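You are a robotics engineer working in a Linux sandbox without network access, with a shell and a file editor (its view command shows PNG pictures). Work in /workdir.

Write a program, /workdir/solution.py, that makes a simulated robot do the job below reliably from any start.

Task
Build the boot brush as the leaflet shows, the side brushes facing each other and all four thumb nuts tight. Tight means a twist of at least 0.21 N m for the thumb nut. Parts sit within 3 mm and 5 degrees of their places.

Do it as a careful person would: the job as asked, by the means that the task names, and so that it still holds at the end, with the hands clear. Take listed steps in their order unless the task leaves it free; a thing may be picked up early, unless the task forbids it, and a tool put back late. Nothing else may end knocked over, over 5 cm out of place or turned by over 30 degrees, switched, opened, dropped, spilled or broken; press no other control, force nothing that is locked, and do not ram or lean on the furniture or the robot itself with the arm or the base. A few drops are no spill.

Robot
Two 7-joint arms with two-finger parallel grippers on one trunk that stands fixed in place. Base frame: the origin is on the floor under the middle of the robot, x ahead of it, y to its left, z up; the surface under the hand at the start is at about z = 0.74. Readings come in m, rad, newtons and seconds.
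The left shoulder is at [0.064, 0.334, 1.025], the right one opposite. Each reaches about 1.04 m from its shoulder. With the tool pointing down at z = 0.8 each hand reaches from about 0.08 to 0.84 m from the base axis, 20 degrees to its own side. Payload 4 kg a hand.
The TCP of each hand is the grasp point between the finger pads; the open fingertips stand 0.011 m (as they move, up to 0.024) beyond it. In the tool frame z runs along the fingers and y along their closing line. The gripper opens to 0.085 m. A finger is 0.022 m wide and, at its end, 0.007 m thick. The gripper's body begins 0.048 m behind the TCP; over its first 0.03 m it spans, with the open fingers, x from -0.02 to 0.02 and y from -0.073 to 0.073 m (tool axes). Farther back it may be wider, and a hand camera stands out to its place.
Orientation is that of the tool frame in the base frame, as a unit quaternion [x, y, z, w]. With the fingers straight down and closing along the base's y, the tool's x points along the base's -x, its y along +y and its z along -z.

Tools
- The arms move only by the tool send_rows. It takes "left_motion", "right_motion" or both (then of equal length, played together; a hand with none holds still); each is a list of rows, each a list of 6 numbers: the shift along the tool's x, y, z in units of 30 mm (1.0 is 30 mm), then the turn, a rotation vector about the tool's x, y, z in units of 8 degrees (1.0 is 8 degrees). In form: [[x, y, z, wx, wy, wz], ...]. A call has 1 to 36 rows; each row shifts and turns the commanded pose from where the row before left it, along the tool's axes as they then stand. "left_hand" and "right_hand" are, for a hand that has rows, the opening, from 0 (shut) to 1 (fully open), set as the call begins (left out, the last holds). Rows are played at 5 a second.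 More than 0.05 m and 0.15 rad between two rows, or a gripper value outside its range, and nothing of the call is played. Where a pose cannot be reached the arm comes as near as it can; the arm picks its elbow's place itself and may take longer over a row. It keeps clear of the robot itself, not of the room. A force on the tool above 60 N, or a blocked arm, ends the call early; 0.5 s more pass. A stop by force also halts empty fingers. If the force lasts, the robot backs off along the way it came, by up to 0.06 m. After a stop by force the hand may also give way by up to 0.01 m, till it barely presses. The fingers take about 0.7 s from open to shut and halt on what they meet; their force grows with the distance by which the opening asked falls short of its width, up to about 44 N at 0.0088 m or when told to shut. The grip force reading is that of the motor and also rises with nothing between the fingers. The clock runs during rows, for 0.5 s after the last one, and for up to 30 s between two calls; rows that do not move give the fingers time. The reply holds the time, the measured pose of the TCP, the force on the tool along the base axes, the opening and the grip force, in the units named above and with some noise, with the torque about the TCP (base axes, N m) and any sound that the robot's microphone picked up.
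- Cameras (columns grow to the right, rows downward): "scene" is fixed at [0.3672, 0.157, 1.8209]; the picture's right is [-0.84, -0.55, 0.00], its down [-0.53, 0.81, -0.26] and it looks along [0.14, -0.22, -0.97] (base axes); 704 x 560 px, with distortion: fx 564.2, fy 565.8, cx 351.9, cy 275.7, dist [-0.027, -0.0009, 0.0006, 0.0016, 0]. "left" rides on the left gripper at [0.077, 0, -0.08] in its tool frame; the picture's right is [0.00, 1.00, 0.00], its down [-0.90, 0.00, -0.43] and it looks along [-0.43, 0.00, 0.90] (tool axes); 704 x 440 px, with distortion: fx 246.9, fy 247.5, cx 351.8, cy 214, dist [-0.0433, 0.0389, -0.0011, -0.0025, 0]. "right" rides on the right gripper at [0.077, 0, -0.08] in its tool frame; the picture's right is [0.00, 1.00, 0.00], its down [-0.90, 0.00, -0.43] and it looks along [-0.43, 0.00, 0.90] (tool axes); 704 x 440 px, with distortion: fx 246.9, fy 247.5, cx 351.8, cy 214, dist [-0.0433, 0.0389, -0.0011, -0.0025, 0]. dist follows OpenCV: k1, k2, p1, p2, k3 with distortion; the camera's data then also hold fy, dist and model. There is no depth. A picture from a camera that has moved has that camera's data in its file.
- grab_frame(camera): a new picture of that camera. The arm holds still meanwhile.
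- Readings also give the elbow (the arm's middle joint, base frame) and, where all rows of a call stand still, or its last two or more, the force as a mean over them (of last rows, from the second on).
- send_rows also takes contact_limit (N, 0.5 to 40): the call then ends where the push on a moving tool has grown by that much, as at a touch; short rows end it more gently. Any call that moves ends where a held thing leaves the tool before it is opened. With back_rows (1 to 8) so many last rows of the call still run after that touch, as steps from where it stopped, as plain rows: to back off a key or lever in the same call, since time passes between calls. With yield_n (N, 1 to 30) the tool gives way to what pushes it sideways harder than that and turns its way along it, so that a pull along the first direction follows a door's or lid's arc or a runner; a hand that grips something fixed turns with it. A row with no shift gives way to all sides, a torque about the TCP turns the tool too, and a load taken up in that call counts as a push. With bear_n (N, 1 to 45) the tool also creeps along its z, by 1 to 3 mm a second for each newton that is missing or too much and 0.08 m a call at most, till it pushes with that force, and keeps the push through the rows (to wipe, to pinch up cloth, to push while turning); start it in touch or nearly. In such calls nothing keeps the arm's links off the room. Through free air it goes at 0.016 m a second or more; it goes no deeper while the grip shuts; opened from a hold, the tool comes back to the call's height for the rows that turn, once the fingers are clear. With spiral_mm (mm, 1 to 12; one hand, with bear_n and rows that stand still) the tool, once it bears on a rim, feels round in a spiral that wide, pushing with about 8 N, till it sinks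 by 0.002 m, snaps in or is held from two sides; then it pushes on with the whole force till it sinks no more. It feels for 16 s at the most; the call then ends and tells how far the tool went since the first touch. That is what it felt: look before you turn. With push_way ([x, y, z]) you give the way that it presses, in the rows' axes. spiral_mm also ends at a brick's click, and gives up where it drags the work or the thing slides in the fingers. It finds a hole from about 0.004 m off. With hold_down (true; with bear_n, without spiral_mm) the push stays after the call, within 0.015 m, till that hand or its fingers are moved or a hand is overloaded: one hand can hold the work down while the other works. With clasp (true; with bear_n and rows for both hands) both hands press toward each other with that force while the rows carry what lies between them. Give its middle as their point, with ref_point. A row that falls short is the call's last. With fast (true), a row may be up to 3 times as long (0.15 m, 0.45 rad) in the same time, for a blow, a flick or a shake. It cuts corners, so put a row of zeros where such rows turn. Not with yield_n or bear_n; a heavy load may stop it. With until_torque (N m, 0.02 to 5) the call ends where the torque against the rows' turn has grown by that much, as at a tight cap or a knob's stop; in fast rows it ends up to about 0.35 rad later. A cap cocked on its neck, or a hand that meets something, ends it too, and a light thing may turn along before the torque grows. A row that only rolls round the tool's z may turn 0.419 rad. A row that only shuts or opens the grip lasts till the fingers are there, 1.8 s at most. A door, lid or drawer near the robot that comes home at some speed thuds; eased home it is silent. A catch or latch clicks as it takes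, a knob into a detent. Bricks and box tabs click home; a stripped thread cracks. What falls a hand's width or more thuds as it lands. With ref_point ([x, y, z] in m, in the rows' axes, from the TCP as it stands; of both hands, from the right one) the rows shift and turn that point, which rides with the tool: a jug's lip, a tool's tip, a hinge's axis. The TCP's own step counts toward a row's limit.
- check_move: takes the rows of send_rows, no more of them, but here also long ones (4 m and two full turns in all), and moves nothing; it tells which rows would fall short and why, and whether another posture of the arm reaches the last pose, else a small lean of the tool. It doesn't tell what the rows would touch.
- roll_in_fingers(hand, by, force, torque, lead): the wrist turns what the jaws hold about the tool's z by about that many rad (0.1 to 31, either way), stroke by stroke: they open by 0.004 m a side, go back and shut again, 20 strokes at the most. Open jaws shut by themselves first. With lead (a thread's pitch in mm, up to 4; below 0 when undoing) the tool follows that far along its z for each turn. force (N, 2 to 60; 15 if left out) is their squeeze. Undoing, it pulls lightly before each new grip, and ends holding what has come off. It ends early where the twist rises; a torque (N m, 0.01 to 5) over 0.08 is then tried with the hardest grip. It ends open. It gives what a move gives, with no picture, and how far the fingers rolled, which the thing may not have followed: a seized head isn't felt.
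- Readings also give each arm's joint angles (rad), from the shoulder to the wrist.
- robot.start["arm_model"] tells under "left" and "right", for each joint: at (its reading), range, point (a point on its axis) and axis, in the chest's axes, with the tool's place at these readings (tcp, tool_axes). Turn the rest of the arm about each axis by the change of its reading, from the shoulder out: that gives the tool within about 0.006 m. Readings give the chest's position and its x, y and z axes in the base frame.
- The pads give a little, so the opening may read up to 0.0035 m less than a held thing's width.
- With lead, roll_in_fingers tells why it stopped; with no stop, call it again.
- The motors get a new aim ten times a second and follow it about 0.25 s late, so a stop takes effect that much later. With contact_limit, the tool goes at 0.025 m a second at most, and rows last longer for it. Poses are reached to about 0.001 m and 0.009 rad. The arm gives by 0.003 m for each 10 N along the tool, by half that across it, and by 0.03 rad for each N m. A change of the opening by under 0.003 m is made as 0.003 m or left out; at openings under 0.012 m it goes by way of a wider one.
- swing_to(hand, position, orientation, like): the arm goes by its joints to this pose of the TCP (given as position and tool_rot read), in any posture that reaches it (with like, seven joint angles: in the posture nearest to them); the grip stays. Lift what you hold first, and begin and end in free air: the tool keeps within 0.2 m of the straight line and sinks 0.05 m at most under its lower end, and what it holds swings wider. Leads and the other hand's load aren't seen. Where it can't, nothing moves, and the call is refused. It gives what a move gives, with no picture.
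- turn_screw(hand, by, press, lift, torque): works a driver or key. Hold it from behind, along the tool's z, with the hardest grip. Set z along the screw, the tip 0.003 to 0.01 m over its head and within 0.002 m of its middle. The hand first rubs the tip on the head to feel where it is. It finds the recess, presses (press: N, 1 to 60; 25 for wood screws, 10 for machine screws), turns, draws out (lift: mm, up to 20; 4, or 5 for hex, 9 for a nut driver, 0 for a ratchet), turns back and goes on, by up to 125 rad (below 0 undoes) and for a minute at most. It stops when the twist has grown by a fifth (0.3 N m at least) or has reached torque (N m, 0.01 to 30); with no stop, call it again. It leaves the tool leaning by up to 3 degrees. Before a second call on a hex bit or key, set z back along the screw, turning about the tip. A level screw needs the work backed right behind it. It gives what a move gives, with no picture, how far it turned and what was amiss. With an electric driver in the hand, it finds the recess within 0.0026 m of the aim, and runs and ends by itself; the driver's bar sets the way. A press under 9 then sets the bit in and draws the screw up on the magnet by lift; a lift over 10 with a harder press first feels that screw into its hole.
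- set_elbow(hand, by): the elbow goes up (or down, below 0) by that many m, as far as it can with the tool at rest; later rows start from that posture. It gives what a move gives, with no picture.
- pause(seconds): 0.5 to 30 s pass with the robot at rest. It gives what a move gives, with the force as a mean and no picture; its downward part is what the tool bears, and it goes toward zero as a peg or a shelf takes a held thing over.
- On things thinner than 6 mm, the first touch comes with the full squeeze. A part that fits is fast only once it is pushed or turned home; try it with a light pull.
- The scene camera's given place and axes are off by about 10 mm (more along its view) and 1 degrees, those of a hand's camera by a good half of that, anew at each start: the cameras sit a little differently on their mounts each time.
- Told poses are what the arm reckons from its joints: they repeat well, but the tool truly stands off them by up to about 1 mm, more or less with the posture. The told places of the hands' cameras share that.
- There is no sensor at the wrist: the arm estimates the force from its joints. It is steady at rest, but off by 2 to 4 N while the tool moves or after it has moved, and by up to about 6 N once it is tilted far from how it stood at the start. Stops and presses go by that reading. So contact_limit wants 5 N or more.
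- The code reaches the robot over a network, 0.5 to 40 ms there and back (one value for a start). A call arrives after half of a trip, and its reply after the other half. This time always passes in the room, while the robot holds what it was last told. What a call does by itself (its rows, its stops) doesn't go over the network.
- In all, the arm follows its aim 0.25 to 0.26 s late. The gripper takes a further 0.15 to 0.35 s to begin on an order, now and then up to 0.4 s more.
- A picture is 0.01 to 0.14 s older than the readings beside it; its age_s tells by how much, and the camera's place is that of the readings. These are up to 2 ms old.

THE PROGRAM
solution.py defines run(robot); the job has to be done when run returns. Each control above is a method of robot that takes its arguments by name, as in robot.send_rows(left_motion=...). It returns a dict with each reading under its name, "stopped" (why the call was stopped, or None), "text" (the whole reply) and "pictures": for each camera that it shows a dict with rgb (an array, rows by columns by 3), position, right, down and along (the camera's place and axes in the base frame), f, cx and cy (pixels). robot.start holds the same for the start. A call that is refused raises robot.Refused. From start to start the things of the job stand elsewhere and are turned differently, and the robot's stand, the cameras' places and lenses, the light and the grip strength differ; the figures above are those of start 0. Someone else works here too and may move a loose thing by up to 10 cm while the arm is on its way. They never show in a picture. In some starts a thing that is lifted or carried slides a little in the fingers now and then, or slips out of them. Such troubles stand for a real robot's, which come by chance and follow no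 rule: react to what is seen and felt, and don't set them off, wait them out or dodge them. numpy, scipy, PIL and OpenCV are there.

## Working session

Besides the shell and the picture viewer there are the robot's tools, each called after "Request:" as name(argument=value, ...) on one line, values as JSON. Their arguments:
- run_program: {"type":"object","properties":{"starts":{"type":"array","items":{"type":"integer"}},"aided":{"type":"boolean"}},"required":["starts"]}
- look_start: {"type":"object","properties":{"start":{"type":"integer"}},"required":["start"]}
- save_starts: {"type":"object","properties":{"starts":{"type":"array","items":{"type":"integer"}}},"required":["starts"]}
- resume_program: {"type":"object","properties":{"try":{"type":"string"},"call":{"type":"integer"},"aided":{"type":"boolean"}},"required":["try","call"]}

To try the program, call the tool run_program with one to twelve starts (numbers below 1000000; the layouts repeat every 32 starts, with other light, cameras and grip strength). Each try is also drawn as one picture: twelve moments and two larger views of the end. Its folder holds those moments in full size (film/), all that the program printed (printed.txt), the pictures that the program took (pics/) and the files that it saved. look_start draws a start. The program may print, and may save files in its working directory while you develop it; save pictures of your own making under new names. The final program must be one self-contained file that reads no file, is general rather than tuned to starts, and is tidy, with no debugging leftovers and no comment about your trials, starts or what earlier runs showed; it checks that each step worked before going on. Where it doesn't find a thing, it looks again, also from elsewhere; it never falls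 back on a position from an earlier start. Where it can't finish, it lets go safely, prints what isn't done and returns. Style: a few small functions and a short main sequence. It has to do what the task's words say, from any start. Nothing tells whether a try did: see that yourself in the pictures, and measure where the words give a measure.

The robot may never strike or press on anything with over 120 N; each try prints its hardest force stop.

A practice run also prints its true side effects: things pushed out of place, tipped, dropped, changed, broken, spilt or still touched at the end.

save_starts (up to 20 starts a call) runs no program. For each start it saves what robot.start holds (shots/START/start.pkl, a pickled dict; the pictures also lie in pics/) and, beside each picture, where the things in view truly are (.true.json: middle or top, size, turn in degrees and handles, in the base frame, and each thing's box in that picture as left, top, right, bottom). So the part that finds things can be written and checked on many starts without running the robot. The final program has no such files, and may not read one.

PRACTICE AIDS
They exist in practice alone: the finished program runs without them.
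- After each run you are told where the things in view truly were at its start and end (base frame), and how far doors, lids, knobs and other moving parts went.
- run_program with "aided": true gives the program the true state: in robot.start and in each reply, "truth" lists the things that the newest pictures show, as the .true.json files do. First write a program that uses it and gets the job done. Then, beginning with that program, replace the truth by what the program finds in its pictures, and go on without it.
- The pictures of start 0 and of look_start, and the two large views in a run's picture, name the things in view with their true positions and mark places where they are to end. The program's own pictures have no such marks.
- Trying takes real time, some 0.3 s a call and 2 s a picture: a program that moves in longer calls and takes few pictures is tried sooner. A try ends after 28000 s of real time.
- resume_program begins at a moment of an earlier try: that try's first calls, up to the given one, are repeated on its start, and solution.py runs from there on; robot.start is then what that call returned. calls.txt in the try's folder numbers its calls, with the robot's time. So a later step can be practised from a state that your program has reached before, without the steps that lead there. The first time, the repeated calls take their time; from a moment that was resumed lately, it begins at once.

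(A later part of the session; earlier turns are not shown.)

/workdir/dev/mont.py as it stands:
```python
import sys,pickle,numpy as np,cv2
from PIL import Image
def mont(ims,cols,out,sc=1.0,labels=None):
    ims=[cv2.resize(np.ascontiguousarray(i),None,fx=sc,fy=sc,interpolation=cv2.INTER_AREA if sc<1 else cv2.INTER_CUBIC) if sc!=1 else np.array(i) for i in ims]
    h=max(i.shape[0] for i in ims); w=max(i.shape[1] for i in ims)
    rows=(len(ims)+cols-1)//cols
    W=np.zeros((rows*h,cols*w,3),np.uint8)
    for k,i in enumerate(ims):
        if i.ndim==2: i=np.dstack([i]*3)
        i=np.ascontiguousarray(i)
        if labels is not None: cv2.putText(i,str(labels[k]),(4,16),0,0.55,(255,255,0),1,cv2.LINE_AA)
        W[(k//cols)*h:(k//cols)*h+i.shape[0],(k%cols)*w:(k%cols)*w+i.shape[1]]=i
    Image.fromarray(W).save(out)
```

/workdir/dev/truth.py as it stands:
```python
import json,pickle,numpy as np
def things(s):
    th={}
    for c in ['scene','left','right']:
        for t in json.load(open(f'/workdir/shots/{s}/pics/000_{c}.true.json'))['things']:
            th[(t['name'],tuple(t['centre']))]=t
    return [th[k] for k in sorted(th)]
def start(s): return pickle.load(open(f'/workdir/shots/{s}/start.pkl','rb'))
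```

```bash
cd /workdir; cat dev/src/30*.py
```

```text
# ---------------------------------------------------------------- vision

CAMERA = pose((0.077, 0, -0.08), (0, -25.5 * DEG, 0)) @ spin(np.pi / 2)
ON_TABLE = np.array([10 * MM, 10 * MM, 0, 0, 0, 10 * DEG])
STEPS = np.diag([6 * MM] * 3 + [8 * DEG] * 3)


def agreement_table():
    """How well each seen colour (column) speaks for a shape's colour (row)."""
    table = np.full((HOLE + 1, HOLE + 1), -1.0)
    np.fill_diagonal(table, 1)
    for drawn, seen, value in [(BLACK, WOOD, 0.5), (BLACK, WHITE, 0), (BLACK, BLUE, -0.4), (BLACK, RUST, 0),
                               (RUST, WOOD, 0.2), (RUST, BLACK, 0.5), (RUST, BLUE, -0.4), (RUST, WHITE, 0),
                               (WOOD, WHITE, 0.2), (WOOD, RUST, 0), (WOOD, BLACK, -0.3), (WOOD, BRASS, -0.3),
                               (GREEN, BLACK, 0.3), (GREEN, WHITE, 0), (BRASS, BLACK, 0), (BRASS, WOOD, 0.6), (BRASS, WHITE, 0.4), (BRASS, GREEN, 0),
                               (BRASS, RUST, 0), (WHITE, WOOD, -0.3), (STEEL, WHITE, 1), (STEEL, BLUE, -0.2)]:
        table[drawn, seen] = value
    table[HOLE] = 0.5
    table[HOLE, [BLUE, GREEN]] = 0
    table[:, UNSEEN] = table[UNSEEN] = 0
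    return table


AGREEMENT = agreement_table()


def colours_of(rgb):
    """Names each pixel's colour. The blue table is the reference for light and colour cast; beyond it, all is UNSEEN."""
    logs = np.log(cv2.GaussianBlur(rgb.astype(np.float32), (0, 0), 0.7) + 8)
    red, green, blue = logs.transpose(2, 0, 1)
    tones = np.dstack([red - blue, green - (red + blue) / 2, logs.mean(2)])
    lit = tones[tones[..., 2] > np.percentile(tones[..., 2], 45)]
    table = np.median(lit[lit[:, 0] < np.percentile(lit[:, 0], 4) + 0.1], axis=0)
    warm, greenish, light = (tones - table).transpose(2, 0, 1)
    rules = [((light < -1.35) & (warm < 1), BLACK),
             ((warm > 0.4) & (greenish > 0.06 + 0.08 * warm) & (warm + light / 4 > 0.4), BRASS),
             ((warm < 0.5) & (greenish > 0.05) & (light < 0), GREEN),
             (warm < 0.15, BLUE), ((light < -0.95) & (warm < 0.9), BLACK),
             (warm + 2 * np.maximum(greenish, 0) < 0.48, WHITE), (warm < 1, WOOD)]
    colours = np.select(*zip(*rules), RUST).astype(np.uint8)
    return colours * outline_of(cv2.erode(np.isin(colours, (BLUE, GREEN)).astype(np.uint8), np.ones((9, 9))), 9)


def outline_of(mask, pen=1):
    """The mask's convex hull, filled."""
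    hull = np.zeros(mask.shape, np.uint8)
    if mask.any():
        cv2.fillConvexPoly(hull, cv2.convexHull(cv2.findNonZero(mask.astype(np.uint8))), 1)
    return cv2.dilate(hull, np.ones((pen, pen)))


class View:
    """A hand camera's picture, with the tool's pose as it was taken."""

    def __init__(self, hand, picture):
        self.hand, self.rgb = hand, picture["rgb"].astype(np.float32)
        self.focal = np.array([picture["f"], picture["fy"]])
        self.centre = np.array([picture["cx"], picture["cy"]])
        self.lens = np.array(picture["dist"], float)
        axes = Rotation.from_matrix(np.c_[picture["right"], picture["down"], picture["along"]])
        self.tool = pose(hand.pose[:3, 3], axes.as_rotvec()) @ pose(turn=-turn_of(CAMERA))
        self.colours = colours_of(picture["rgb"])
        self.fingers = fingers(hand.width)

    @property
    def camera(self):
        return self.tool @ self.hand.mount

    @property
    def load(self):
        return carried(self.tool, [self.hand.load] if self.hand.load else [])

    def distort(self, flat):
        k1, k2, p1, p2, k3 = self.lens
        x, y = flat.T
        r = np.minimum(x * x + y * y, 2.5)
        gain = 1 + r * (k1 + r * (k2 + r * k3))
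        return np.c_[x * gain + 2 * p1 * x * y + p2 * (r + 2 * x * x), y * gain + 2 * p2 * x * y + p1 * (r + 2 * y * y)]

    def pixels(self, local):
        """The pixels of points that are given in the camera's frame."""
        flat = np.clip(local[:, :2] / np.maximum(local[:, 2:], 5 * MM), -8, 8)
        return self.distort(flat) * self.focal + self.centre

    def project(self, points):
        return self.pixels(apply(inv(self.camera), points))

    def on_level(self, pixels, z):
        """Where the rays of these pixels meet the height z."""
        seen = (np.asarray(pixels, float) - self.centre) / self.focal
        flat = seen.copy()
        for _ in range(15):
            flat += 0.7 * (seen - self.distort(flat))
        rays = np.c_[flat, np.ones(len(flat))] @ self.camera[:3, :3].T
        eye = self.camera[:3, 3]
        return eye + rays * ((z - eye[2]) / np.minimum(rays[:, 2:], -0.05))

    def draw(self, solids, frame):
        """The solids' colours as the camera would see them, and the window of the picture that they lie in."""
        local = apply(inv(self.camera) @ frame, np.concatenate([solid.corners for solid in solids]))
        pixels, ranges = self.pixels(local), norm(local, axis=1)
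        limits = self.colours.shape[::-1]
        low = np.clip(pixels.min(0) - 6, 0, np.subtract(limits, 1)).astype(int)
        high = np.clip(pixels.max(0) + 7, low + 1, limits).astype(int)
        drawing = np.zeros((high - low)[::-1], np.uint8)
        ends = np.cumsum([len(solid.corners) for solid in solids])
        spans = [(slice(end - len(solid.corners), end), solid.colour) for end, solid in zip(ends, solids)]
        for span, colour in sorted(spans, key=lambda item: -ranges[item[0]].max()):
            cv2.fillConvexPoly(drawing, cv2.convexHull(((pixels[span] - low) * 16).astype(np.int32)), colour, shift=4)
        return drawing, (slice(low[1], high[1]), slice(low[0], high[0]))

    def without(self, things=(), margin=2):
        """The picture's colours, with the fingers and these things made UNSEEN."""
        cover = np.zeros_like(self.colours)
        for solids, frame in [(self.fingers, self.tool)] + [(thing.kind.solids, thing.pose) for thing in things]:
            drawing, window = self.draw(solids, frame)
            cover[window] |= drawing
        return np.where(cv2.dilate(cover, np.ones((2 * margin + 1,) * 2, np.uint8)) > 0, UNSEEN, self.colours)


def match_colours(view, colours, kind, frame, steps, pivot, rounds=4):
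    """Moves the shape, by ever smaller multiples of the steps, to where its colours agree best with the picture."""
    def score(trial):
        drawing, window = view.draw(kind.solids, trial)
        return AGREEMENT[drawing, colours[window]].sum() * norm(apply(trial, kind.middle) - view.camera[:3, 3]) ** 1.5

    best, offset = score(frame), np.zeros(6)
    for scale in 0.5 ** np.arange(rounds):
        for _ in range(6):
            before = best
            for step, sign in product(steps, (scale, -scale)):
                value = score(nudged(frame, offset + sign * step, pivot))
                if value > best:
                    best, offset = value, offset + sign * step
            if best == before:
                break
    return nudged(frame, offset, pivot), best


def likeness(view, colours, kind, frame):
    """The shape's agreement with the picture (up to 1), the share of it that is seen, and the share of ground round it."""
    drawing, window = view.draw(kind.solids, frame)
    seen = colours[window]
    inside = (drawing > 0) & (seen != UNSEEN)
    near, far = (cv2.dilate(drawing, np.ones((size, size), np.uint8)) > 0 for size in (5, 11))
    ring = seen[far & ~near & (seen != UNSEEN)]
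    whole = cv2.contourArea(cv2.convexHull(view.project(apply(frame, kind.corners)).astype(np.float32)))
    return (AGREEMENT[drawing, seen].sum() / max(inside.sum(), 1), inside.sum() / max(whole, 1),
            np.isin(ring, (BLUE, GREEN)).sum() / max(len(ring), 1))


def edges_in_sight(view, kind, frame, others):
    """The samples of the shape's edges that show in the picture, their pixels and their outward directions there."""
    eye = apply(inv(frame), view.camera[:3, 3])
    edges = kind.edges
    facing = [((eye - edges[:, :3]) * edges[:, k:k + 3]).sum(1) > 0 for k in (6, 9)]
    shows = (facing[0] != facing[1]) | (facing[0] & (edges[:, 13] > 0))
    edges = edges[np.where(edges[:, 12] == HOLE, facing[1], shows)]
    for solids, place in [(kind.solids, frame), (view.fingers, view.tool)] + [(o.kind.solids, o.pose) for o in others]:
        into = inv(place) @ frame
        for solid in solids:
            if solid.colour != HOLE and len(edges):
                edges = edges[~solid.hides(apply(into, edges[:, :3]), apply(into, eye))]
    pixels = view.project(apply(frame, edges[:, :3]))
    along = unit(view.project(apply(frame, edges[:, :3] + 0.2 * MM * edges[:, 3:6])) - pixels)
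    inside = ((pixels > 8) & (pixels < np.subtract(view.colours.shape[::-1], 9))).all(1)
    return edges[inside], pixels[inside], (along[:, ::-1] * (1, -1))[inside]


def seek_edges(view, pixels, normals, reach):
    """How far off, along its normal, the picture's edge lies from each pixel, and how clear that edge is."""
    offsets = np.arange(-reach - 2, reach + 2.01, 0.25)
    profile = 0
    for aside in (-0.8, 0, 0.8):
        spots = (pixels + aside * normals[:, ::-1] * (1, -1))[:, None] + offsets[:, None] * normals[:, None]
        profile = profile + cv2.remap(view.rgb, spots.astype(np.float32), None, cv2.INTER_CUBIC) / 3
    slope, offsets = norm(profile[:, 4:] - profile[:, :-4], axis=2), offsets[2:-2]
    peaks = (slope >= np.roll(slope, 1, 1)) & (slope >= np.roll(slope, -1, 1)) & (abs(offsets) <= reach)
    merit = np.where(peaks, np.sqrt(slope) * np.exp(-0.7 * (offsets / reach) ** 2), 0)
    best = merit.argmax(1)
    strength = np.where(merit.max(1) > 0, slope[np.arange(len(best)), best], 0)
    weights = np.maximum(slope - 0.7 * strength[:, None], 0) * (abs(offsets - offsets[best, None]) <= 1.25)
    return weights @ offsets / np.maximum(weights.sum(1), 1e-9), np.clip((strength - 3) / 12, 0, 1)


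def edge_pairs(view, kind, frame, others, reach):
    """Points on the shape's edges, the pixels where they are found, the normals there, and weights."""
    edges, pixels, normals = edges_in_sight(view, kind, frame, others)
    offsets, weights = seek_edges(view, pixels, normals, reach) if len(edges) else (np.zeros(0), np.zeros(0))
    return edges[:, :3], pixels + offsets[:, None] * normals, normals, weights


def solve(misses, weights, guess, spread, tolerance):
    """Robust least squares over the pixel misses; the spread says how far each unknown may be from zero."""
    free = np.flatnonzero(spread)
    for _ in range(4):
        miss = misses(guess)
        slopes = np.array([(misses(guess + 1e-5 * np.eye(len(guess))[k]) - miss) / 1e-5 for k in free])
        trust = weights / (1 + (miss / tolerance) ** 2) ** 2
        prior = 1 / spread[free] ** 2
        guess = guess.copy()
        guess[free] -= np.linalg.solve((slopes * trust) @ slopes.T + np.diag(prior),
                                       (slopes * trust) @ miss + prior * guess[free])
    return guess


def fit_edges(view, kind, frame, spread=ON_TABLE, pivot=None, others=(), reaches=(4, 2.5, 1.5)):
    """Fits the shape's edges to the picture. Gives its pose and the share of its edges that are found in place."""
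    pivot = pose(frame[:3, 3]) if pivot is None else pivot
    step, to_camera = np.zeros(6), inv(view.camera)
    for reach in reaches:
        points, found, normals, weights = edge_pairs(view, kind, nudged(frame, step, pivot), others, reach)
        if len(points) < 8:
            return frame, 0.0

        def misses(trial):
            return ((view.pixels(apply(to_camera @ nudged(frame, trial, pivot), points)) - found) * normals).sum(1)

        step = solve(misses, weights, step, spread, 0.6 * reach)
    return nudged(frame, step, pivot), np.mean((abs(misses(step)) < 0.8) & (weights > 0.2))


def table_steps(kind):
    return STEPS[[0, 1, 5] if kind.period else [0, 1]]


def blobs(view, colours, kind, z):
    """The middles, at height z, of the patches that may be of this kind: by its own colour first, then by like ones."""
    metres = (view.camera[2, 3] - z) / view.focal[0]
    gap = np.ones((1 + 2 * int(3 * MM / metres),) * 2, np.uint8)
    found = []
    for least in (1, 0.4):
        mask = cv2.morphologyEx((AGREEMENT[kind.colour, colours] >= least).astype(np.uint8), cv2.MORPH_CLOSE, gap)
        for outline in cv2.findContours(cv2.morphologyEx(mask, cv2.MORPH_OPEN, gap), cv2.RETR_EXTERNAL, cv2.CHAIN_APPROX_SIMPLE)[0]:
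            moments = cv2.moments(view.on_level(outline[:, 0], z)[:, None, :2].astype(np.float32))
            if 0.2 < moments["m00"] / np.prod(kind.size[:2]) < 12:
                middle = np.array([moments["m10"], moments["m01"]]) / moments["m00"]
                if all(norm(middle - other) > 8 * MM for other in found):
                    found.append(middle)
    return found


def match_any(view, colours, kind, frames):
    """The best match of the shape's colours, starting from each of these poses on the table."""
    def matched(frame, rounds):
        return match_colours(view, colours, kind, frame, table_steps(kind), pose(apply(frame, kind.middle)), rounds)

    best = sorted((matched(frame, 1) for frame in frames), key=lambda trial: -trial[1])[:2]
    return max((matched(frame, 4) for frame, _ in best), key=lambda trial: trial[1])[0]


def all_headings(kind):
    return np.arange(0, kind.period or 0.1, 20 * DEG)


@dataclass
class Sighting:
    pose: np.ndarray
    edges: float    # the share of its edges that are found in place
    colour: float
    seen: float
    ground: float

    @property
    def sure(self):
        return self.edges > 0.6 and self.colour > 0.3 and self.seen > 0.5 and self.ground > 0.65


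def sight(view, kind, middle, headings, others):
    """The best fit of a thing that rests on the table near this place."""
    colours, sightings = view.without(others), []
    for roll in kind.rolls:
        frame = match_any(view, colours, kind, [kind.resting(middle, angle, roll) for angle in headings])
        frame, edges = fit_edges(view, kind, frame, others=others)
        sightings.append(Sighting(frame, edges, *likeness(view, colours, kind, frame)))
    return max(sightings, key=lambda sighting: sighting.edges + sighting.colour)


def carried(frame, things):
    """The things, whose poses are given in this frame, in the robot's frame."""
    return [Thing(thing.kind, frame @ thing.pose) for thing in things]


def find_base(view, fitted=()):
    """The base plate's pose in one picture, or None. Its pins and posts tell which way round it lies."""
    colours = view.without(margin=12)
    loose = np.array([10 * MM, 10 * MM, 6 * MM, 0.7 * DEG, 0.7 * DEG, 5 * DEG])
    for middle in blobs(view, colours, BASE, TABLE + PLATE * MM):
        rough = match_any(view, colours, BASE, [BASE.resting(middle, angle, 0) for angle in all_headings(BASE)])
        pivot = pose(apply(rough, BASE.middle))
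        fits = []
        for angle, steps in product(np.arange(4) * np.pi / 2, (STEPS[[0, 1, 5]], STEPS[[0, 1, 2, 5]])):
            frame = match_colours(view, colours, BASE, pivot @ spin(angle) @ inv(pivot) @ rough, steps, pivot)[0]
            fits.append(fit_edges(view, BASE, frame, loose, others=carried(frame, fitted), reaches=(6, 4, 2.5, 1.5)))
        frame, edges = max(fits, key=lambda fit: fit[1])
        if edges > 0.65:
            return frame
    return None


def fit_mount(views, bases):
    """The camera's true place on the hand, the base's pose and the miss in pixels, from a first fit in each view."""
    base = levelled(bases[0], TABLE)
    spread = np.r_[[8 * MM] * 3, [0.7 * DEG] * 3, 30 * MM, 30 * MM, 0, 0, 0, 5 * DEG]
    step, told = np.zeros(12), views[0].hand.mount

    def misses(trial):
        mount, frame = told @ pose(trial[:3], trial[3:6]), base @ pose(trial[6:9], trial[9:])
        return np.concatenate([((view.pixels(apply(inv(view.tool @ mount) @ frame, points)) - found) * normals).sum(1)
                               for view, (points, found, normals, _) in zip(views, pairs)])

    pairs = [edge_pairs(view, BASE, frame, (), 1.5) for view, frame in zip(views, bases)]
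    for tolerance in (30, 5, 1.5, 1):
        step = solve(misses, np.concatenate([pair[3] for pair in pairs]), step, spread, tolerance)
    return told @ pose(step[:3], step[3:6]), base @ pose(step[6:9], step[9:]), np.median(abs(misses(step)))
```

```bash
cd /workdir; cat dev/src/40*.py dev/src/50*.py
```

```text
# ---------------------------------------------------------------- arms

UPPER_ARM, FOREARM, WRIST_TO_TCP = 0.4208, 0.3144, 0.3095
REACH = 0.727
FULL_OPENING = 0.085
CARRY_LEVEL = TABLE + 116 * MM
STILL = [0.0] * 6


def lean_of(tool):
    """The rotation vector that leans a tool from straight down to how it stands."""
    axis = np.cross((0, 0, -1), tool[:3, 2])
    return unit(axis) * np.arccos(np.clip(-tool[2, 2], -1, 1))


def yaw_of(tool):
    return heading(pose(turn=-lean_of(tool)) @ tool @ DOWN)


def tool_at(position, yaw, lean=(0, 0, 0)):
    return pose(position, lean) @ spin(yaw) @ DOWN


class Hand:
    """One arm with its gripper and its camera."""

    def __init__(self, robot, side):
        self.robot, self.side, self.reading = robot, side, robot.start
        self.sign = 1 if side == "left" else -1
        point = robot.start["arm_model"][side]["point"]
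        self.shoulder = np.add(robot.start["chest position"], (*point[0][:2], point[1][2]))
        self.mount = CAMERA
        self.load = None                                # the part that it holds, with its pose in the tool's frame
        self.skyline = np.full(GRID, CARRY_LEVEL)       # the heights at which it passes over everything

    def read(self, name):
        return np.array(self.reading[f"{self.side}_{name}"])

    @property
    def pose(self):
        return pose(self.read("position"), Rotation.from_quat(self.read("tool_rot")).as_rotvec())

    @property
    def width(self):
        return float(self.read("width"))

    def posture(self, tools):
        """For tool poses, with the elbow up: the wrist's distance from the shoulder, its bend and its roll."""
        along, across = tools[..., :3, 2], tools[..., :3, 0]
        wrist = tools[..., :3, 3] - WRIST_TO_TCP * along - self.shoulder
        distance, outward = norm(wrist, axis=-1, keepdims=True), unit(wrist)
        upward = unit((0, 0, 1) - outward * outward[..., 2:])
        cosine = np.clip((distance ** 2 + FOREARM ** 2 - UPPER_ARM ** 2) / (2 * distance * FOREARM), -1, 1)
        forearm = outward * cosine - upward * np.sqrt(1 - cosine ** 2)
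        roll = np.arctan2((forearm * np.cross(along, across)).sum(-1), (forearm * across).sum(-1))
        return distance[..., 0], np.arccos(np.clip((forearm * along).sum(-1), -1, 1)), -self.sign * roll

    def reaches(self, tools):
        """Which of these tool poses the arm takes with room left in its joints."""
        distance, bend, roll = self.posture(tools)
        ahead = tools[..., 0, 3] - WRIST_TO_TCP * tools[..., 0, 2]
        return ((0.32 < distance) & (distance < REACH) & (ahead > 0.27) & (0.4 < bend) & (bend < 1.85)
                & (-2.4 < roll) & (roll < 2.9) & (self.sign * tools[..., 1, 3] > -0.3))

    def strain(self, tools):
        """A small cost for tool poses near the ends of the arm's reach and of the wrist's roll."""
        distance, _, roll = self.posture(tools)
        return 8 * np.maximum(distance - 0.69, 0) + 0.02 * (roll - 0.3) ** 2

    def within_reach(self, tool):
        """The tool pose, drawn in toward the shoulder on its level if it is too far."""
        wrist = tool[:3, 3] - WRIST_TO_TCP * tool[:3, 2] - self.shoulder
        excess = norm(wrist[:2]) - np.sqrt(max(REACH ** 2 - wrist[2] ** 2, 0.01))
        return pose((*(-max(excess, 0) * unit(wrist[:2])), 0)) @ tool

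    def rolled(self, tool, roll):
        """The tool pose, turned about its own z to this angle of the last joint."""
        return tool @ spin(self.sign * (roll - self.posture(tool)[2]))

    def send(self, rows, width=None, **options):
        """Plays the rows and tells why they were stopped, if they were."""
        if width is not None:
            options[f"{self.side}_hand"] = float(np.clip(width / FULL_OPENING, 0, 1))
        for first in range(0, len(rows), 36):
            self.reading = self.robot.send_rows(**{f"{self.side}_motion": rows[first:first + 36]}, **options)
            if self.reading["stopped"]:
                break
        return self.reading["stopped"]

    def rows(self, waypoints, stride=40 * MM):
        """Rows that lead in straight lines from where the tool is through the waypoints."""
        rows, here = [], self.pose
        for target in waypoints:
            shift, turn = target[:3, 3] - here[:3, 3], turn_of(inv(here) @ target)
            count = int(max(1, np.ceil(norm(shift) / stride), np.ceil(norm(turn) / 0.14)))
            for _ in range(count):
                local = here[:3, :3].T @ shift / count
                rows.append([*map(float, local / (30 * MM)), *map(float, turn / count / (8 * DEG))])
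                here = here @ pose(local, turn / count)
        return rows

    def move(self, *waypoints, stride=40 * MM, width=None, **options):
        return self.send(self.rows(waypoints, stride) + [STILL], width, **options)

    def grip(self, width):
        self.send([STILL] * 5, width)

    def aloft(self, tool):
        """The tool pose, raised till the hand and its load pass over everything, and kept within reach."""
        points = hand_points(0)
        if self.load:
            points = np.r_[points, apply(self.load.pose, self.load.kind.corners)]
        points = apply(tool, points)
        return self.within_reach(raised(tool, max((self.skyline[cells(points)] - points[:, 2]).max(), 0)))

    def route(self, target):
        """Waypoints to the target: up, across with the wrist rolling the way that it can, and down."""
        ends = [self.aloft(self.pose), self.aloft(target)]
        wrists = [tool[:3, 3] - WRIST_TO_TCP * tool[:3, 2] for tool in ends]
        bearings = [np.arctan2(*(wrist - self.shoulder)[1::-1]) for wrist in wrists]
        expected = bearings[1] - bearings[0] - self.sign * (self.posture(ends[1])[2] - self.read("joint angles")[6])
        turn = expected + wrap(yaw_of(ends[1]) - yaw_of(ends[0]) - expected)
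        leans = [lean_of(tool) for tool in ends]
        count = int(1 + max(norm(ends[1][:3, 3] - ends[0][:3, 3]) / (36 * MM), (abs(turn) + norm(leans[1] - leans[0])) / 0.135))
        across = []
        for share in np.arange(1, count) / count:
            tool = tool_at((0, 0, 0), yaw_of(ends[0]) + share * turn, leans[0] + share * (leans[1] - leans[0]))
            tool[:3, 3] = wrists[0] + share * (wrists[1] - wrists[0]) + WRIST_TO_TCP * tool[:3, 2]
            tool[2, 3] = ends[0][2, 3] + share * (ends[1][2, 3] - ends[0][2, 3])
            across.append(self.aloft(tool))
        return [ends[0], *across, ends[1], target]

    def travel(self, target, width=None):
        """Goes to the target through free air."""
        for _ in range(2):
            beside = is_near(raised(self.pose, target[2, 3] - self.pose[2, 3]), target, 8 * MM, 5 * DEG)
            stopped = self.move(*([target] if beside else self.route(target)), width=width)
            if stopped:
                raise Setback(f"the {self.side} arm was stopped on its way: {stopped}")
            if is_near(self.pose, target, 4 * MM, 2 * DEG):
                return
        raise Setback(f"the {self.side} arm fell short of its goal")

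    def rise(self):
        self.move(self.aloft(raised(self.pose, 20 * MM)))

    def park(self):
        berth = self.rolled(tool_at((0.42, self.sign * 0.47, 1.05), 0), 0.3)
        if not is_near(self.pose, berth, 30 * MM, np.pi):
            self.travel(berth)

    def holds(self, kind):
        return abs(self.width - kind.width) < 2 * MM

    def look(self):
        return View(self, self.robot.grab_frame(camera=self.side)["pictures"][self.side])


# ---------------------------------------------------------------- planning

CELL = 2 * MM
GRID = (700, 900)
GRID_CORNER = np.array([0, -0.9])
LEANS = np.array([-55, -45, -35, -25, -15, 0, 15, 25, 35, 45, 55]) * DEG
SLEWS = np.array([0, -8, 8, -16, 16]) * DEG
PICK_GAP, PLACE_GAP = 8 * MM, 4 * MM
LIFT = 50 * MM


def cells(points):
    index = np.clip(((points[..., :2] - GRID_CORNER) / CELL).astype(np.int32), 0, np.subtract(GRID, 1))
    return index[..., 0], index[..., 1]


def heights_of(things):
    """A map of how high these things stand."""
    heights = np.full(GRID, TABLE, np.float32)
    shapes = [apply(thing.pose, solid.corners) for thing in things for solid in thing.kind.solids]
    for corners in sorted(shapes, key=lambda corners: corners[:, 2].max()):
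        cv2.fillConvexPoly(heights, cv2.convexHull(np.stack(cells(corners)[::-1], 1).astype(np.int32)), corners[:, 2].max())
    return heights


def widened(heights, margin):
    size = 1 + 2 * round(margin / CELL)
    return cv2.dilate(heights, cv2.getStructuringElement(cv2.MORPH_ELLIPSE, (size, size)))


def opened(mask, margin):
    """The mask without what is narrower than twice the margin."""
    return widened(1 - widened((~mask).astype(np.uint8), margin), margin) > 0


class Room:
    """The room that a hand has among the obstacles, which are given as a map of heights."""

    def __init__(self, heights):
        self.maps = [widened(heights, margin * MM) for margin in (2, 6, 12)]

    def tightness(self, tools, points):
        """For each tool pose: 0 with ample room, more the closer the points come to something, infinite if they touch."""
        placed = np.einsum("nij,mj->nmi", tools[:, :3, :3], points, optimize=True) + tools[:, None, :3, 3]
        index = cells(placed)
        touch, close, near = ((placed[..., 2] < heights[index] + 1.5 * MM).any(1) for heights in self.maps)
        return np.where(touch, np.inf, 0.5 * close + 0.15 * near)


@lru_cache
def grips_of(kind):
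    """The tool's poses, in a part's frame, in which the hand may hold it, and what each costs."""
    own = widened(heights_of([Thing(kind, pose((0.5, 0, TABLE)))]), 0)
    grips, costs = [], []
    for offset, lean, flip in product(kind.grip_offsets, LEANS, (0, np.pi)):
        height = kind.tip_height * MM + 7 * MM * np.cos(lean) + 11 * MM * abs(np.sin(lean))
        grip = tool_at((offset * MM, np.mean(kind.sides) * MM, height), flip, (0, lean, 0))
        grip = grip @ pose((0, 0, 7 * MM - fingertip(kind.width)))
        points = apply(pose((0.5, 0, TABLE)) @ grip, hand_points(kind.width + 2 * PICK_GAP))
        if (points[:, 2] > own[cells(points)] + MM).all():
            grips.append(grip)
            costs.append(lean ** 2 + 0.3 * abs(lean) + 0.01 * abs(offset))
    return np.array(grips), np.array(costs)


def alike(kind, frame):
    """The poses that cannot be told from this one."""
    return np.array([frame @ spin(angle) for angle in np.arange(0, 2 * np.pi - 0.01, kind.period or 15 * DEG)])


def holds(hand, kind, frames, extra, room, gap, rise):
    """For each grip: the best of these poses of the part to hold it in, and what that costs."""
    grips = grips_of(kind)[0]
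    tools = frames[None] @ grips[:, None]
    fine = hand.reaches(tools) & hand.reaches(raised(tools, rise))
    costs = np.where(fine, hand.strain(tools) + extra, np.inf)
    if fine.any():
        costs[fine] += room.tightness(tools[fine], hand_points(kind.width + 2 * gap))
    return frames[costs.argmin(1)], costs.min(1)


@dataclass
class Plan:
    hand: Hand
    part: Thing
    grip: np.ndarray    # the tool in the part's frame
    pick: np.ndarray    # the tool as it takes the part
    goal: np.ndarray    # the part as it is put down
    seating: bool       # whether that is on its seat or on the table
    cost: float


def plan_transfer(hand, part, goal, room, seating):
    """The best way for this hand to take the part and put it at the goal; its cost is infinite if there is none."""
    kind = part.kind
    slews = SLEWS if kind.period else SLEWS[:1]
    starts = np.concatenate([alike(kind, part.pose @ spin(slew)) for slew in slews])
    extra = np.repeat(6 * abs(slews), len(starts) // len(slews))
    starts, taking = holds(hand, kind, starts, extra, room, PICK_GAP, LIFT)
    goals, placing = holds(hand, kind, alike(kind, goal), 0, room, PLACE_GAP, (kind.entry + 10) * MM if seating else LIFT)
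    grips, costs = grips_of(kind)
    costs = costs + taking + placing + np.where((seating and kind is NUT) & (grips[:, 2, 2] > -0.999), np.inf, 0)
    best = costs.argmin()
    return Plan(hand, part, grips[best], starts[best] @ grips[best], goals[best], seating, costs[best])


def cheapest(plans):
    return min((plan for plan in plans if plan.cost < np.inf), key=lambda plan: plan.cost, default=None)
```

```bash
cd /workdir; cat dev/src/60*.py dev/src/70*.py
```

```text
# ---------------------------------------------------------------- the bench

LOOKOUTS = [(0.5, 0.3, 0), (0.7, 0.3, 25), (0.45, 0.05, 0), (0.62, 0.05, 25), (0.42, 0.55, 0), (0.65, 0.55, 25)]
TALL = TABLE + 0.28


class Bench:
    """The two hands, and what is known of the things on the table."""

    def __init__(self, robot):
        self.hands = [Hand(robot, "left"), Hand(robot, "right")]
        self.base = None
        self.fitted = []                        # the parts on the base, with their poses in its frame
        self.loose = []
        self.table = np.zeros(GRID, bool)
        self.foreign = np.zeros(GRID, bool)     # where something stands that is no part of the job

    def things(self, but=None):
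        return [self.base] + carried(self.base.pose, self.fitted) + [thing for thing in self.loose if thing is not but]

    def heights(self, but=None):
        return np.where(self.foreign, np.float32(TALL), heights_of(self.things(but)))

    def parts(self, kind):
        return [thing for thing in self.loose if thing.kind.name == kind.name]

    def missing(self):
        """The kinds of which not all are accounted for, the most striking first."""
        known = [thing.kind.name for thing in self.fitted + self.loose + [hand.load for hand in self.hands] if thing]
        holder = BLOCK if any(hand.load and hand.load.kind is BAR for hand in self.hands) or len(self.fitted) > 3 else RACK
        return [kind for kind in (SIDE, SOLE, holder, NUT, SPACER) if known.count(kind.name) < kind.count]

    def call(self, hand):
        """Makes room for this hand."""
        self.hands[hand is self.hands[0]].park()

    def views_from(self, lookouts):
        for hand in self.hands:
            self.call(hand)
            for x, y, lean in lookouts:
                hand.travel(tool_at((x, hand.sign * y, 1.03), np.pi, (0, -lean * DEG, 0)), FULL_OPENING)
                yield hand.look()

    def survey(self):
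        """Finds the base, calibrates both cameras on it and then finds everything else."""
        views = []
        for lookouts in (LOOKOUTS[:2], LOOKOUTS[2:4], LOOKOUTS[4:]):
            views += self.views_from(lookouts)
            if any(map(self.place_base, views)):
                break
        else:
            raise Setback("the base is nowhere to be seen")
        for hand in self.hands[::-1]:
            views += self.calibrate(hand)
        for kind, view in product(self.missing(), views):
            self.discover(view, kind)
        self.map_table(views)

    def place_base(self, view):
        frame = find_base(view, self.fitted)
        if frame is not None:
            self.base = Thing(BASE, levelled(frame, TABLE))
        return frame is not None

    def calibrate(self, hand):
        """Finds where the camera truly sits on the hand, from pictures of the base with the wrist rolled round."""
        self.call(hand)
        above = hand.within_reach(tool_at((*self.base.middle[:2], TABLE + 0.17), 0))
        aside = hand.within_reach(pose((-0.03, hand.sign * 0.12, 0.03)) @ above)
        views = []
        for tool, roll in [(aside, 2.5), (above, 2.5), (above, 1), (above, -0.5), (above, -2), (aside, -2)]:
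            hand.travel(hand.rolled(tool, roll))
            views.append(hand.look())
        found = [(view, frame) for view, frame in zip(views, map(find_base, views)) if frame is not None]
        mount, frame, miss = fit_mount(*zip(*found)) if len(found) > 3 else (None, None, np.inf)
        if miss > 0.5:
            raise Setback(f"the {hand.side} camera could not be calibrated")
        hand.mount, self.base.pose = mount, frame
        return views

    def map_table(self, views):
        """Marks the bare table. What hides it from all sides and is no part of the job counts as tall."""
        places = np.c_[np.indices(GRID).reshape(2, -1).T * CELL + GRID_CORNER, np.full(np.prod(GRID), TABLE)]
        bare = opened(np.any([cv2.remap(view.without(), view.project(places).reshape(*GRID, 2).astype(np.float32), None,
                                        cv2.INTER_NEAREST) == BLUE for view in views], axis=0), 10 * MM)
        known = widened(heights_of(self.things()), 15 * MM) > TABLE + MM
        self.table = ~opened(~bare, 40 * MM)
        self.foreign = opened((outline_of(bare) > 0) & ~bare & ~known, 25 * MM)
        for hand in self.hands:
            hand.skyline = widened(np.where(self.foreign, TALL, CARRY_LEVEL), 40 * MM)

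    def discover(self, view, kind):
        """Adds the things of this kind that the picture shows and that are not known yet."""
        for _ in range(kind.count):
            others = self.things() + view.load
            middles = blobs(view, view.without(others), kind, TABLE + kind.middle[2]) if kind in self.missing() else []
            sightings = (sight(view, kind, middle, all_headings(kind), others) for middle in middles
                         if norm(middle - view.camera[:2, 3]) < 0.4)
            found = next((sighting for sighting in sightings if sighting.sure), None)
            if not found:
                return
            self.loose.append(Thing(kind, found.pose))

    def observe(self, view):
        """Brings the loose things up to date with a picture. Gives those that it shows for sure."""
        unsure = []
        for thing in list(self.loose):
            others = self.things(but=thing) + view.load
            colour, seen, _ = likeness(view, view.without(others), thing.kind, thing.pose)
            if seen < 0.5 or norm(thing.middle[:2] - view.camera[:2, 3]) > 0.3:
                unsure.append(thing)
                continue
            sighting = sight(view, thing.kind, thing.middle, [heading(thing.pose)], others)
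            if sighting.sure:
                thing.pose = sighting.pose
            elif colour < 0.3:
                self.loose.remove(thing)
            else:
                unsure.append(thing)
        for kind in self.missing():
            self.discover(view, kind)
        return [thing for thing in self.loose if thing not in unsure]

    def search(self):
        """Looks from one place after another till everything is accounted for."""
        for lookouts in (LOOKOUTS[:2], LOOKOUTS[2:4], LOOKOUTS[4:]):
            views = self.views_from(lookouts)
            while self.missing() and (view := next(views, None)):
                self.observe(view)

    def free_places(self, part):
        """Poses on the table where the part has room all round, those near both shoulders first."""
        free = self.table & (self.heights(but=part) < TABLE + MM)
        room = cv2.distanceTransform(free.astype(np.uint8), cv2.DIST_L2, 5) * CELL - norm(part.kind.size[:2]) / 2
        places = np.array(list(product(np.arange(0.36, 0.8, 0.02), np.arange(-0.6, 0.61, 0.02))))
        room = room[cells(places)]
        costs = norm(places - (0.4, 0), axis=1) - 4 * np.minimum(room, 40 * MM)
        return [places[k] for k in np.argsort(costs) if room[k] > 10 * MM]


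# ---------------------------------------------------------------- the job

IN_HAND = np.array([3 * MM, 0.5 * MM, 2 * MM, 0.3 * DEG, 2 * DEG, 0.5 * DEG])
BASE_ROUGH = np.array([2.5 * MM, 2.5 * MM, 1 * MM, 0.1 * DEG, 0.1 * DEG, 0.7 * DEG])
BASE_FINE = np.array([1 * MM, 1 * MM, 0.7 * MM, 0.1 * DEG, 0.1 * DEG, 0.3 * DEG])
TWIST = 0.3
PITCH = 1.25


def seats_in_reach(hands, base):
    """Whether a hand that points straight down gets to every seat that needs it so."""
    for kind, seat in SEATS:
        grips, costs = grips_of(kind)
        tools = alike(kind, pose((4 * MM, 0, 0)) @ base @ seat)[None] @ grips[costs == 0][:, None]
        if kind in (SOLE, BAR, NUT) and not any((hand.reaches(tools) & hand.reaches(raised(tools, (kind.entry + 10) * MM))).any()
                                                for hand in hands):
            return False
    return True


def shift_for_base(bench):
    """The least shift over free table that brings all seats within reach."""
    taken = widened(heights_of(bench.loose), 10 * MM) > TABLE + MM
    plate = apply(bench.base.pose, BASE.solids[0].corners)
    for shift in sorted(product(np.arange(-0.12, 0.001, 0.005), np.arange(-0.1, 0.101, 0.005), [0]), key=norm):
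        swept = np.zeros(GRID, np.uint8)
        swept[cells(np.r_[plate, plate + shift])] = 1
        if not (taken & (outline_of(swept) > 0)).any() and seats_in_reach(bench.hands, pose(shift) @ bench.base.pose):
            return np.array(shift)
    raise Setback("the base cannot be brought within reach")


def draw_base_near(bench):
    """Slides the base nearer, by two of its pins, if a seat is out of reach."""
    while not seats_in_reach(bench.hands, bench.base.pose):
        shift, before = shift_for_base(bench), bench.base.middle
        height = (PLATE + 2.5) * MM + fingertip(70 * MM)
        tools = np.array([bench.base.pose @ tool_at((x * MM, y * MM, height), yaw)
                          for x, y, yaw in product((-31, 31), (-36, 36), (np.pi / 2, -np.pi / 2))])
        costs = np.array([np.where(hand.reaches(tools), hand.strain(tools), np.inf) for hand in bench.hands])
        side, best = np.unravel_index(costs.argmin(), costs.shape)
        hand, tool = bench.hands[side], tools[best]
        bench.call(hand)
        hand.travel(hand.aloft(tool), FULL_OPENING)
        if hand.move(tool, contact_limit=10):
            raise Setback("the fingers did not get down to the base's pins")
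        hand.grip(0)
        hand.move(pose(shift + 10 * MM * unit(shift)) @ tool, stride=4 * MM)
        hand.move(pose(4 * MM * unit(-shift)) @ hand.pose)
        hand.grip(FULL_OPENING)
        hand.travel(hand.within_reach(raised(hand.pose, 0.16)))
        if not bench.place_base(hand.look()) or norm(bench.base.middle - before) < 2 * MM:
            raise Setback("the base did not come nearer")


def plan_by_table(bench, part, goal):
    """A plan that puts the part down at a place from where a hand can take it to the goal."""
    room = Room(bench.heights(but=part))
    plans = []
    for middle, angle in product(bench.free_places(part)[:60], all_headings(part.kind)[::2]):
        moved = Thing(part.kind, part.kind.resting(middle, angle, 0))
        first = cheapest(plan_transfer(hand, part, moved.pose, room, False) for hand in bench.hands)
        second = first and cheapest(plan_transfer(hand, moved, goal, room, True) for hand in bench.hands)
        if second:
            plans.append(replace(first, cost=first.cost + second.cost))
        if len(plans) > 5:
            break
    return cheapest(plans)


def choose_plan(bench, kind, seat):
    """The best plan that takes a part of this kind to the seat, or else to a handier place on the table."""
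    goal, parts = bench.base.pose @ seat, bench.parts(kind)
    rooms = [Room(bench.heights(but=part)) for part in parts]
    plan = cheapest(plan_transfer(hand, part, goal, room, True) for part, room in zip(parts, rooms) for hand in bench.hands)
    for part in parts if kind is not BAR else []:
        plan = plan or plan_by_table(bench, part, goal)
    if not plan:
        raise Setback(f"no {kind.name} is within reach" if parts else f"no {kind.name} is to be seen")
    return plan


def approach(bench, plan):
    """Brings the open hand over the part till two pictures agree on its place. Gives the plan for that place."""
    hand, part, last = plan.hand, plan.part, None
    bench.call(hand)
    hover = hand.aloft(plan.pick)
    for _ in range(5):
        hand.travel(hover, part.kind.width + 2 * PICK_GAP)
        if part not in bench.observe(hand.look()):
            raise Setback(f"the {part.kind.name} is not where it was")
        plan = plan_transfer(hand, part, plan.goal, Room(bench.heights(but=part)), plan.seating)
        if plan.cost == np.inf:
            raise Setback(f"the {part.kind.name} cannot be taken as planned")
        if last is not None and is_near(last, part.pose, 2.5 * MM, 3 * DEG):
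            return plan
        hover, last = raised(plan.pick, LIFT), part.pose
    raise Setback(f"the {part.kind.name} does not keep still")


def take(bench, plan):
    hand, kind = plan.hand, plan.part.kind
    hand.travel(raised(plan.pick, LIFT))
    if hand.move(plan.pick, contact_limit=10):
        raise Setback(f"the fingers met something on their way round the {kind.name}")
    hand.grip(0)
    if not hand.holds(kind):
        hand.grip(kind.width + 2 * PICK_GAP)
        raise Setback(f"the fingers missed the {kind.name}")
    bench.loose.remove(plan.part)
    if kind is RACK:
        bench.loose.append(Thing(BLOCK, plan.part.pose))
    hand.load = Thing(BAR if kind is RACK else kind, inv(plan.grip))


def check_load(view):
    """Finds how the part truly sits in the fingers."""
    load = view.hand.load
    frame, edges = fit_edges(view, load.kind, view.tool @ load.pose, IN_HAND, view.tool)
    load.pose = inv(view.tool) @ frame
    if edges < 0.4:
        raise Setback(f"the {load.kind.name} does not sit in the fingers as it should")


def aim(bench, hand, seat, base, spread, reaches):
    """Fits the held part and the base to one picture. Gives the base's pose as this hand sees it from here."""
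    view = hand.look()
    check_load(view)
    others = bench.things()[1:] + view.load
    base, edges = fit_edges(view, BASE, base, spread, pose((base @ seat)[:3, 3]), others, reaches)
    if edges < 0.4:
        raise Setback("the base is not where it was")
    return base


def press_home(hand, target):
    """Lowers the held part onto its pins, posts or slots. Gives how far it stays above its seat."""
    kind = hand.load.kind
    for gap in (5, 2.5):
        hand.move(raised(target, (kind.entry + gap) * MM))
    hand.move(raised(target, -10 * MM), stride=4 * MM, contact_limit=8 if kind is NUT else 22)
    return hand.pose[2, 3] - target[2, 3]


def insert(bench, plan):
    hand, base = plan.hand, bench.base.pose
    kind, seat = hand.load.kind, inv(base) @ plan.goal
    hand.travel(hand.aloft(raised(plan.goal @ plan.grip, (kind.entry + 30) * MM)))
    base = aim(bench, hand, seat, base, BASE_ROUGH, (5, 3, 1.5))
    bench.base.pose = levelled(base, TABLE)
    home = 9 * MM if kind is NUT else 3.5 * MM
    for _ in range(3):
        hand.travel(raised(base @ seat @ inv(hand.load.pose), (kind.entry + 9) * MM))
        base = aim(bench, hand, seat, base, BASE_FINE, (2.5, 1.5))
        target = base @ seat @ inv(hand.load.pose)
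        if press_home(hand, target) > home:
            hand.send([STILL] * 5, bear_n=12, spiral_mm=3, push_way=(-hand.pose[2, :3]).tolist())
            hand.move(raised(hand.pose, target[2, 3] - hand.pose[2, 3] - 10 * MM), stride=4 * MM, contact_limit=8 if kind is NUT else 22)
        if hand.pose[2, 3] - target[2, 3] < home:
            break
    else:
        raise Setback(f"the {kind.name} does not go home")
    if kind is NUT:
        tighten(hand, target)
    else:
        hand.grip(kind.width + 2 * PLACE_GAP)
    hand.load = None
    bench.fitted.append(Thing(kind, seat))
    hand.rise()


def tighten(hand, target):
    """Turns the nut down its post till it is tight."""
    for _ in range(4):
        hand.reading = hand.robot.roll_in_fingers(hand=hand.side, by=31, torque=TWIST, lead=PITCH)
        if hand.reading["stopped"]:
            break


def put_down(bench, hand, goal):
    """Stands the held part on the table."""
    kind = hand.load.kind
    hand.travel(hand.aloft(goal @ inv(hand.load.pose)))
    check_load(hand.look())
    target = goal @ inv(hand.load.pose)
    hand.travel(raised(target, 15 * MM))
    hand.move(raised(target, -8 * MM), stride=3 * MM, contact_limit=7)
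    hand.grip(kind.width + 2 * PLACE_GAP)
    hand.load = None
    bench.loose.append(Thing(kind, goal))
    hand.rise()


def recover(bench):
    """Frees the hands after a setback and looks for whatever is no longer accounted for."""
    for hand in bench.hands:
        if hand.load and hand.holds(hand.load.kind):
            raise Setback("still holding")
        hand.load = None
        if hand.pose[2, 3] < 1:
            hand.rise()
            hand.grip(FULL_OPENING)
            bench.observe(hand.look())
    bench.search()


def fit_part(bench, kind, seat):
    """Gets one part onto its seat, by way of the table where need be, and tries again after a setback."""
    for _ in range(8):
        try:
            plan = approach(bench, choose_plan(bench, kind, seat))
            take(bench, plan)
            if plan.seating:
                return insert(bench, plan)
            put_down(bench, plan.hand, plan.goal)
        except Setback as setback:
            print(f"Setback: {setback}.")
            recover(bench)
    raise Setback(f"a {kind.name} could not be fitted")


def run(robot):
    bench = Bench(robot)
    try:
        bench.survey()
        bench.search()
        draw_base_near(bench)
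        for kind, seat in SEATS:
            fit_part(bench, kind, seat)
        print("The boot brush is built.")
    except Setback as setback:
        print(f"Not done: {setback}.")
    for hand in bench.hands:
        hand.park()
```

```bash
cd /workdir; cat dev/off.py; cat dev/t25.py; ls runs
```

```text
import sys,pickle,time; sys.path.insert(0,'/workdir/dev')
import numpy as np, cv2
from sol import *
import sol
from mont import mont
from truth import things as true_things, start
np.set_printoptions(precision=4, suppress=True, linewidth=200)
class Rob:
    def __init__(s,st): s.start=st
def overlay(view,things,sc=2,others=True,gr=False,win=None):
    im=cv2.resize(view.rgb.astype(np.uint8),None,fx=sc,fy=sc,interpolation=cv2.INTER_CUBIC)
    if gr:
        cs=cv2.findContours(cv2.resize((view.without(margin=0)==0).astype(np.uint8),None,fx=sc,fy=sc,interpolation=cv2.INTER_NEAREST),cv2.RETR_LIST,cv2.CHAIN_APPROX_NONE)[0]; cv2.drawContours(im,cs,-1,(255,255,0),1)
    for t in things:
        e,p,n=edges_in_sight(view,t.kind,t.pose,[o for o in things if o is not t] if others else [])
        for q in p: cv2.circle(im,tuple((((q+.5)*sc-.5)*16).astype(int)),12 if sc<4 else 20,(255,0,0),-1,cv2.LINE_AA,4)
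    if win is not None:
        c,r=win; x,y=((np.array(c)+.5)*sc).astype(int); r=np.broadcast_to(r,2)
        im=cv2.warpAffine(im,np.float32([[1,0,r[0]-x],[0,1,r[1]-y]]),(int(2*r[0]),int(2*r[1])))
    return im
PAL=np.array([[90,0,90],[60,100,200],[0,140,0],[230,180,120],[200,60,0],[0,0,0],[255,255,255],[255,230,0],[128,128,128],[50,50,50]],np.uint8)
class FakeHand(Hand):
    def __init__(s,e,mount=None):
        s.side=e['side']; s.reading=e['reading']; s.mount=e['mount'] if mount is None else mount; s.sign=1 if s.side=='left' else -1
        s.shoulder=np.array([0.064,0.334*s.sign,1.025]); s.load=None
def load(run):
    import glob
    d=glob.glob(f'/workdir/runs/{int(run):03d}_*')[0] if str(run).isdigit() else run
    L=pickle.load(open(d+'/views.pkl','rb')); V=[]
    return L
def mkview(e,mount=None):
    pic=dict(e['picture']); pic['rgb']=cv2.imdecode(np.frombuffer(e['png'],np.uint8),1)
    v=View(FakeHand(e,mount),pic); v.e=e; return v
def mm(x): return np.round(np.asarray(x) * 1000, 2)
def show(T): return f"{mm(T[:3,3])} h{np.degrees(heading(T)):.2f} s{np.degrees(slant(T)):.2f}"
def delta(A, B):
    D = inv(A) @ B
    return f"{mm(D[:3,3])} {np.round(np.degrees(turn_of(D)),2)}"
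KINDS={'boot brush base':BASE,'sole brush':SOLE,'mud bar':BAR,'post spacer':SPACER,'side brush':SIDE,'thumb nut':NUT,'bar block':BLOCK}
def from_truth(t):
    k=KINDS[t['name']]; yaw=np.radians(t['yaw']+{BASE:90,SIDE:-90,BLOCK:90}.get(k,0)); f=spin(yaw)
    f[:2,3]=np.array(t['centre'][:2])-apply(f,k.middle)[:2]; f[2,3]=t['foot_top_z'][0]-(.008 if k is BAR else 0); return Thing(k,k.resting(np.array(t['centre']),yaw,-6) if k is SIDE and t['tilt']==6 else f)
def layout(s):
    th=[from_truth(t) for t in true_things(s) if t['name'] in KINDS and t['name']!='bar block']
    th+=[Thing(BLOCK,t.pose) for t in th if t.kind is BAR]
    return th
BYNAME={k.name:k for k in (BASE,SOLE,BAR,BLOCK,SPACER,SIDE,NUT)}
import glob
def views_of(d):
    L=pickle.load(open(d+'/views.pkl','rb')); M={e['side']:e['final_mount'] for e in L if 'final_mount' in e}
    return [mkview(e,M.get(e['side'])) for e in L]
def survey_dirs(): return sorted(glob.glob('/workdir/runs/019*')+glob.glob('/workdir/runs/020*'))
def racked(s):
    th=layout(s%32)
    return [Thing(RACK,t.pose) if t.kind is BLOCK else t for t in th if t.kind is not BAR]
def err(kind,a,b):
    d=norm((apply(a,kind.middle)-apply(b,kind.middle))[:2])*1000
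    r=abs(wrap((heading(a)-heading(b))*2*np.pi/kind.period))*kind.period/2/np.pi/DEG if kind.period else 0
    return d,r
def view_of(d,k):
    L=pickle.load(open(d+'/views.pkl','rb')); M={e['side']:e['final_mount'] for e in L if 'final_mount' in e}
    return mkview(L[k],M.get(L[k]['side']))
from off import *
from multiprocessing import Pool
def bench_of(d):
    s=int(d.split('start')[1]); V=views_of(d); b=Bench(Rob(start(s%32))); b.base=Thing(BASE,V[10].e['base'])
    V=[V[k] for k in (1,2,4,5)]+V[6:]
    for kind,view in product(b.missing(),V): b.discover(view,kind)
    b.map_table(V); return s,b
def one(d):
    t0=time.time(); s,b=bench_of(d); th=racked(s); out=f'{s} {time.time()-t0:.0f}s missing {[k.name for k in b.missing()]} '
    for t in b.loose:
        o=min([o for o in th if o.kind is t.kind],key=lambda o:norm(o.middle-t.middle)); e=err(t.kind,t.pose,o.pose)
        out+=f' {t.kind.name[:2]}{e[0]:.0f}'+(f'/{e[1]:.0f}' if e[1]>1.5 else '')+('!tilt' if abs(slant(o.pose)-slant(t.pose))>.03 else '')
    im=np.dstack([b.foreign*255,(heights_of(b.things())>TABLE+.001)*255,b.table*160]).astype(np.uint8)[::-1,::-1][50:560]
    pickle.dump((b.base.pose,[(t.kind.name,t.pose) for t in b.loose],b.table,b.foreign),open(f'/tmp/B{s}.pkl','wb'))
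    return out,im,s
if __name__=='__main__':
    R=Pool(2).map(one,survey_dirs())
    for r in R: print(r[0])
    mont([r[1] for r in R],4,'/tmp/a.png',sc=.45,labels=[r[2] for r in R])
003_start14
004_start0
005_start0
006_start0
007_start18
008_start0
009_start0
010_start0
011_start0
012_start0
013_start0
014_start0
015_start0
016_start0
017_start0
018_start0
019_start10
019_start17
019_start2
019_start23
019_start31
019_start4
020_start101
020_start102
020_start103
020_start104
020_start107
020_start109
020_start112
020_start120
020_start121
020_start123
020_start97
020_start99
```

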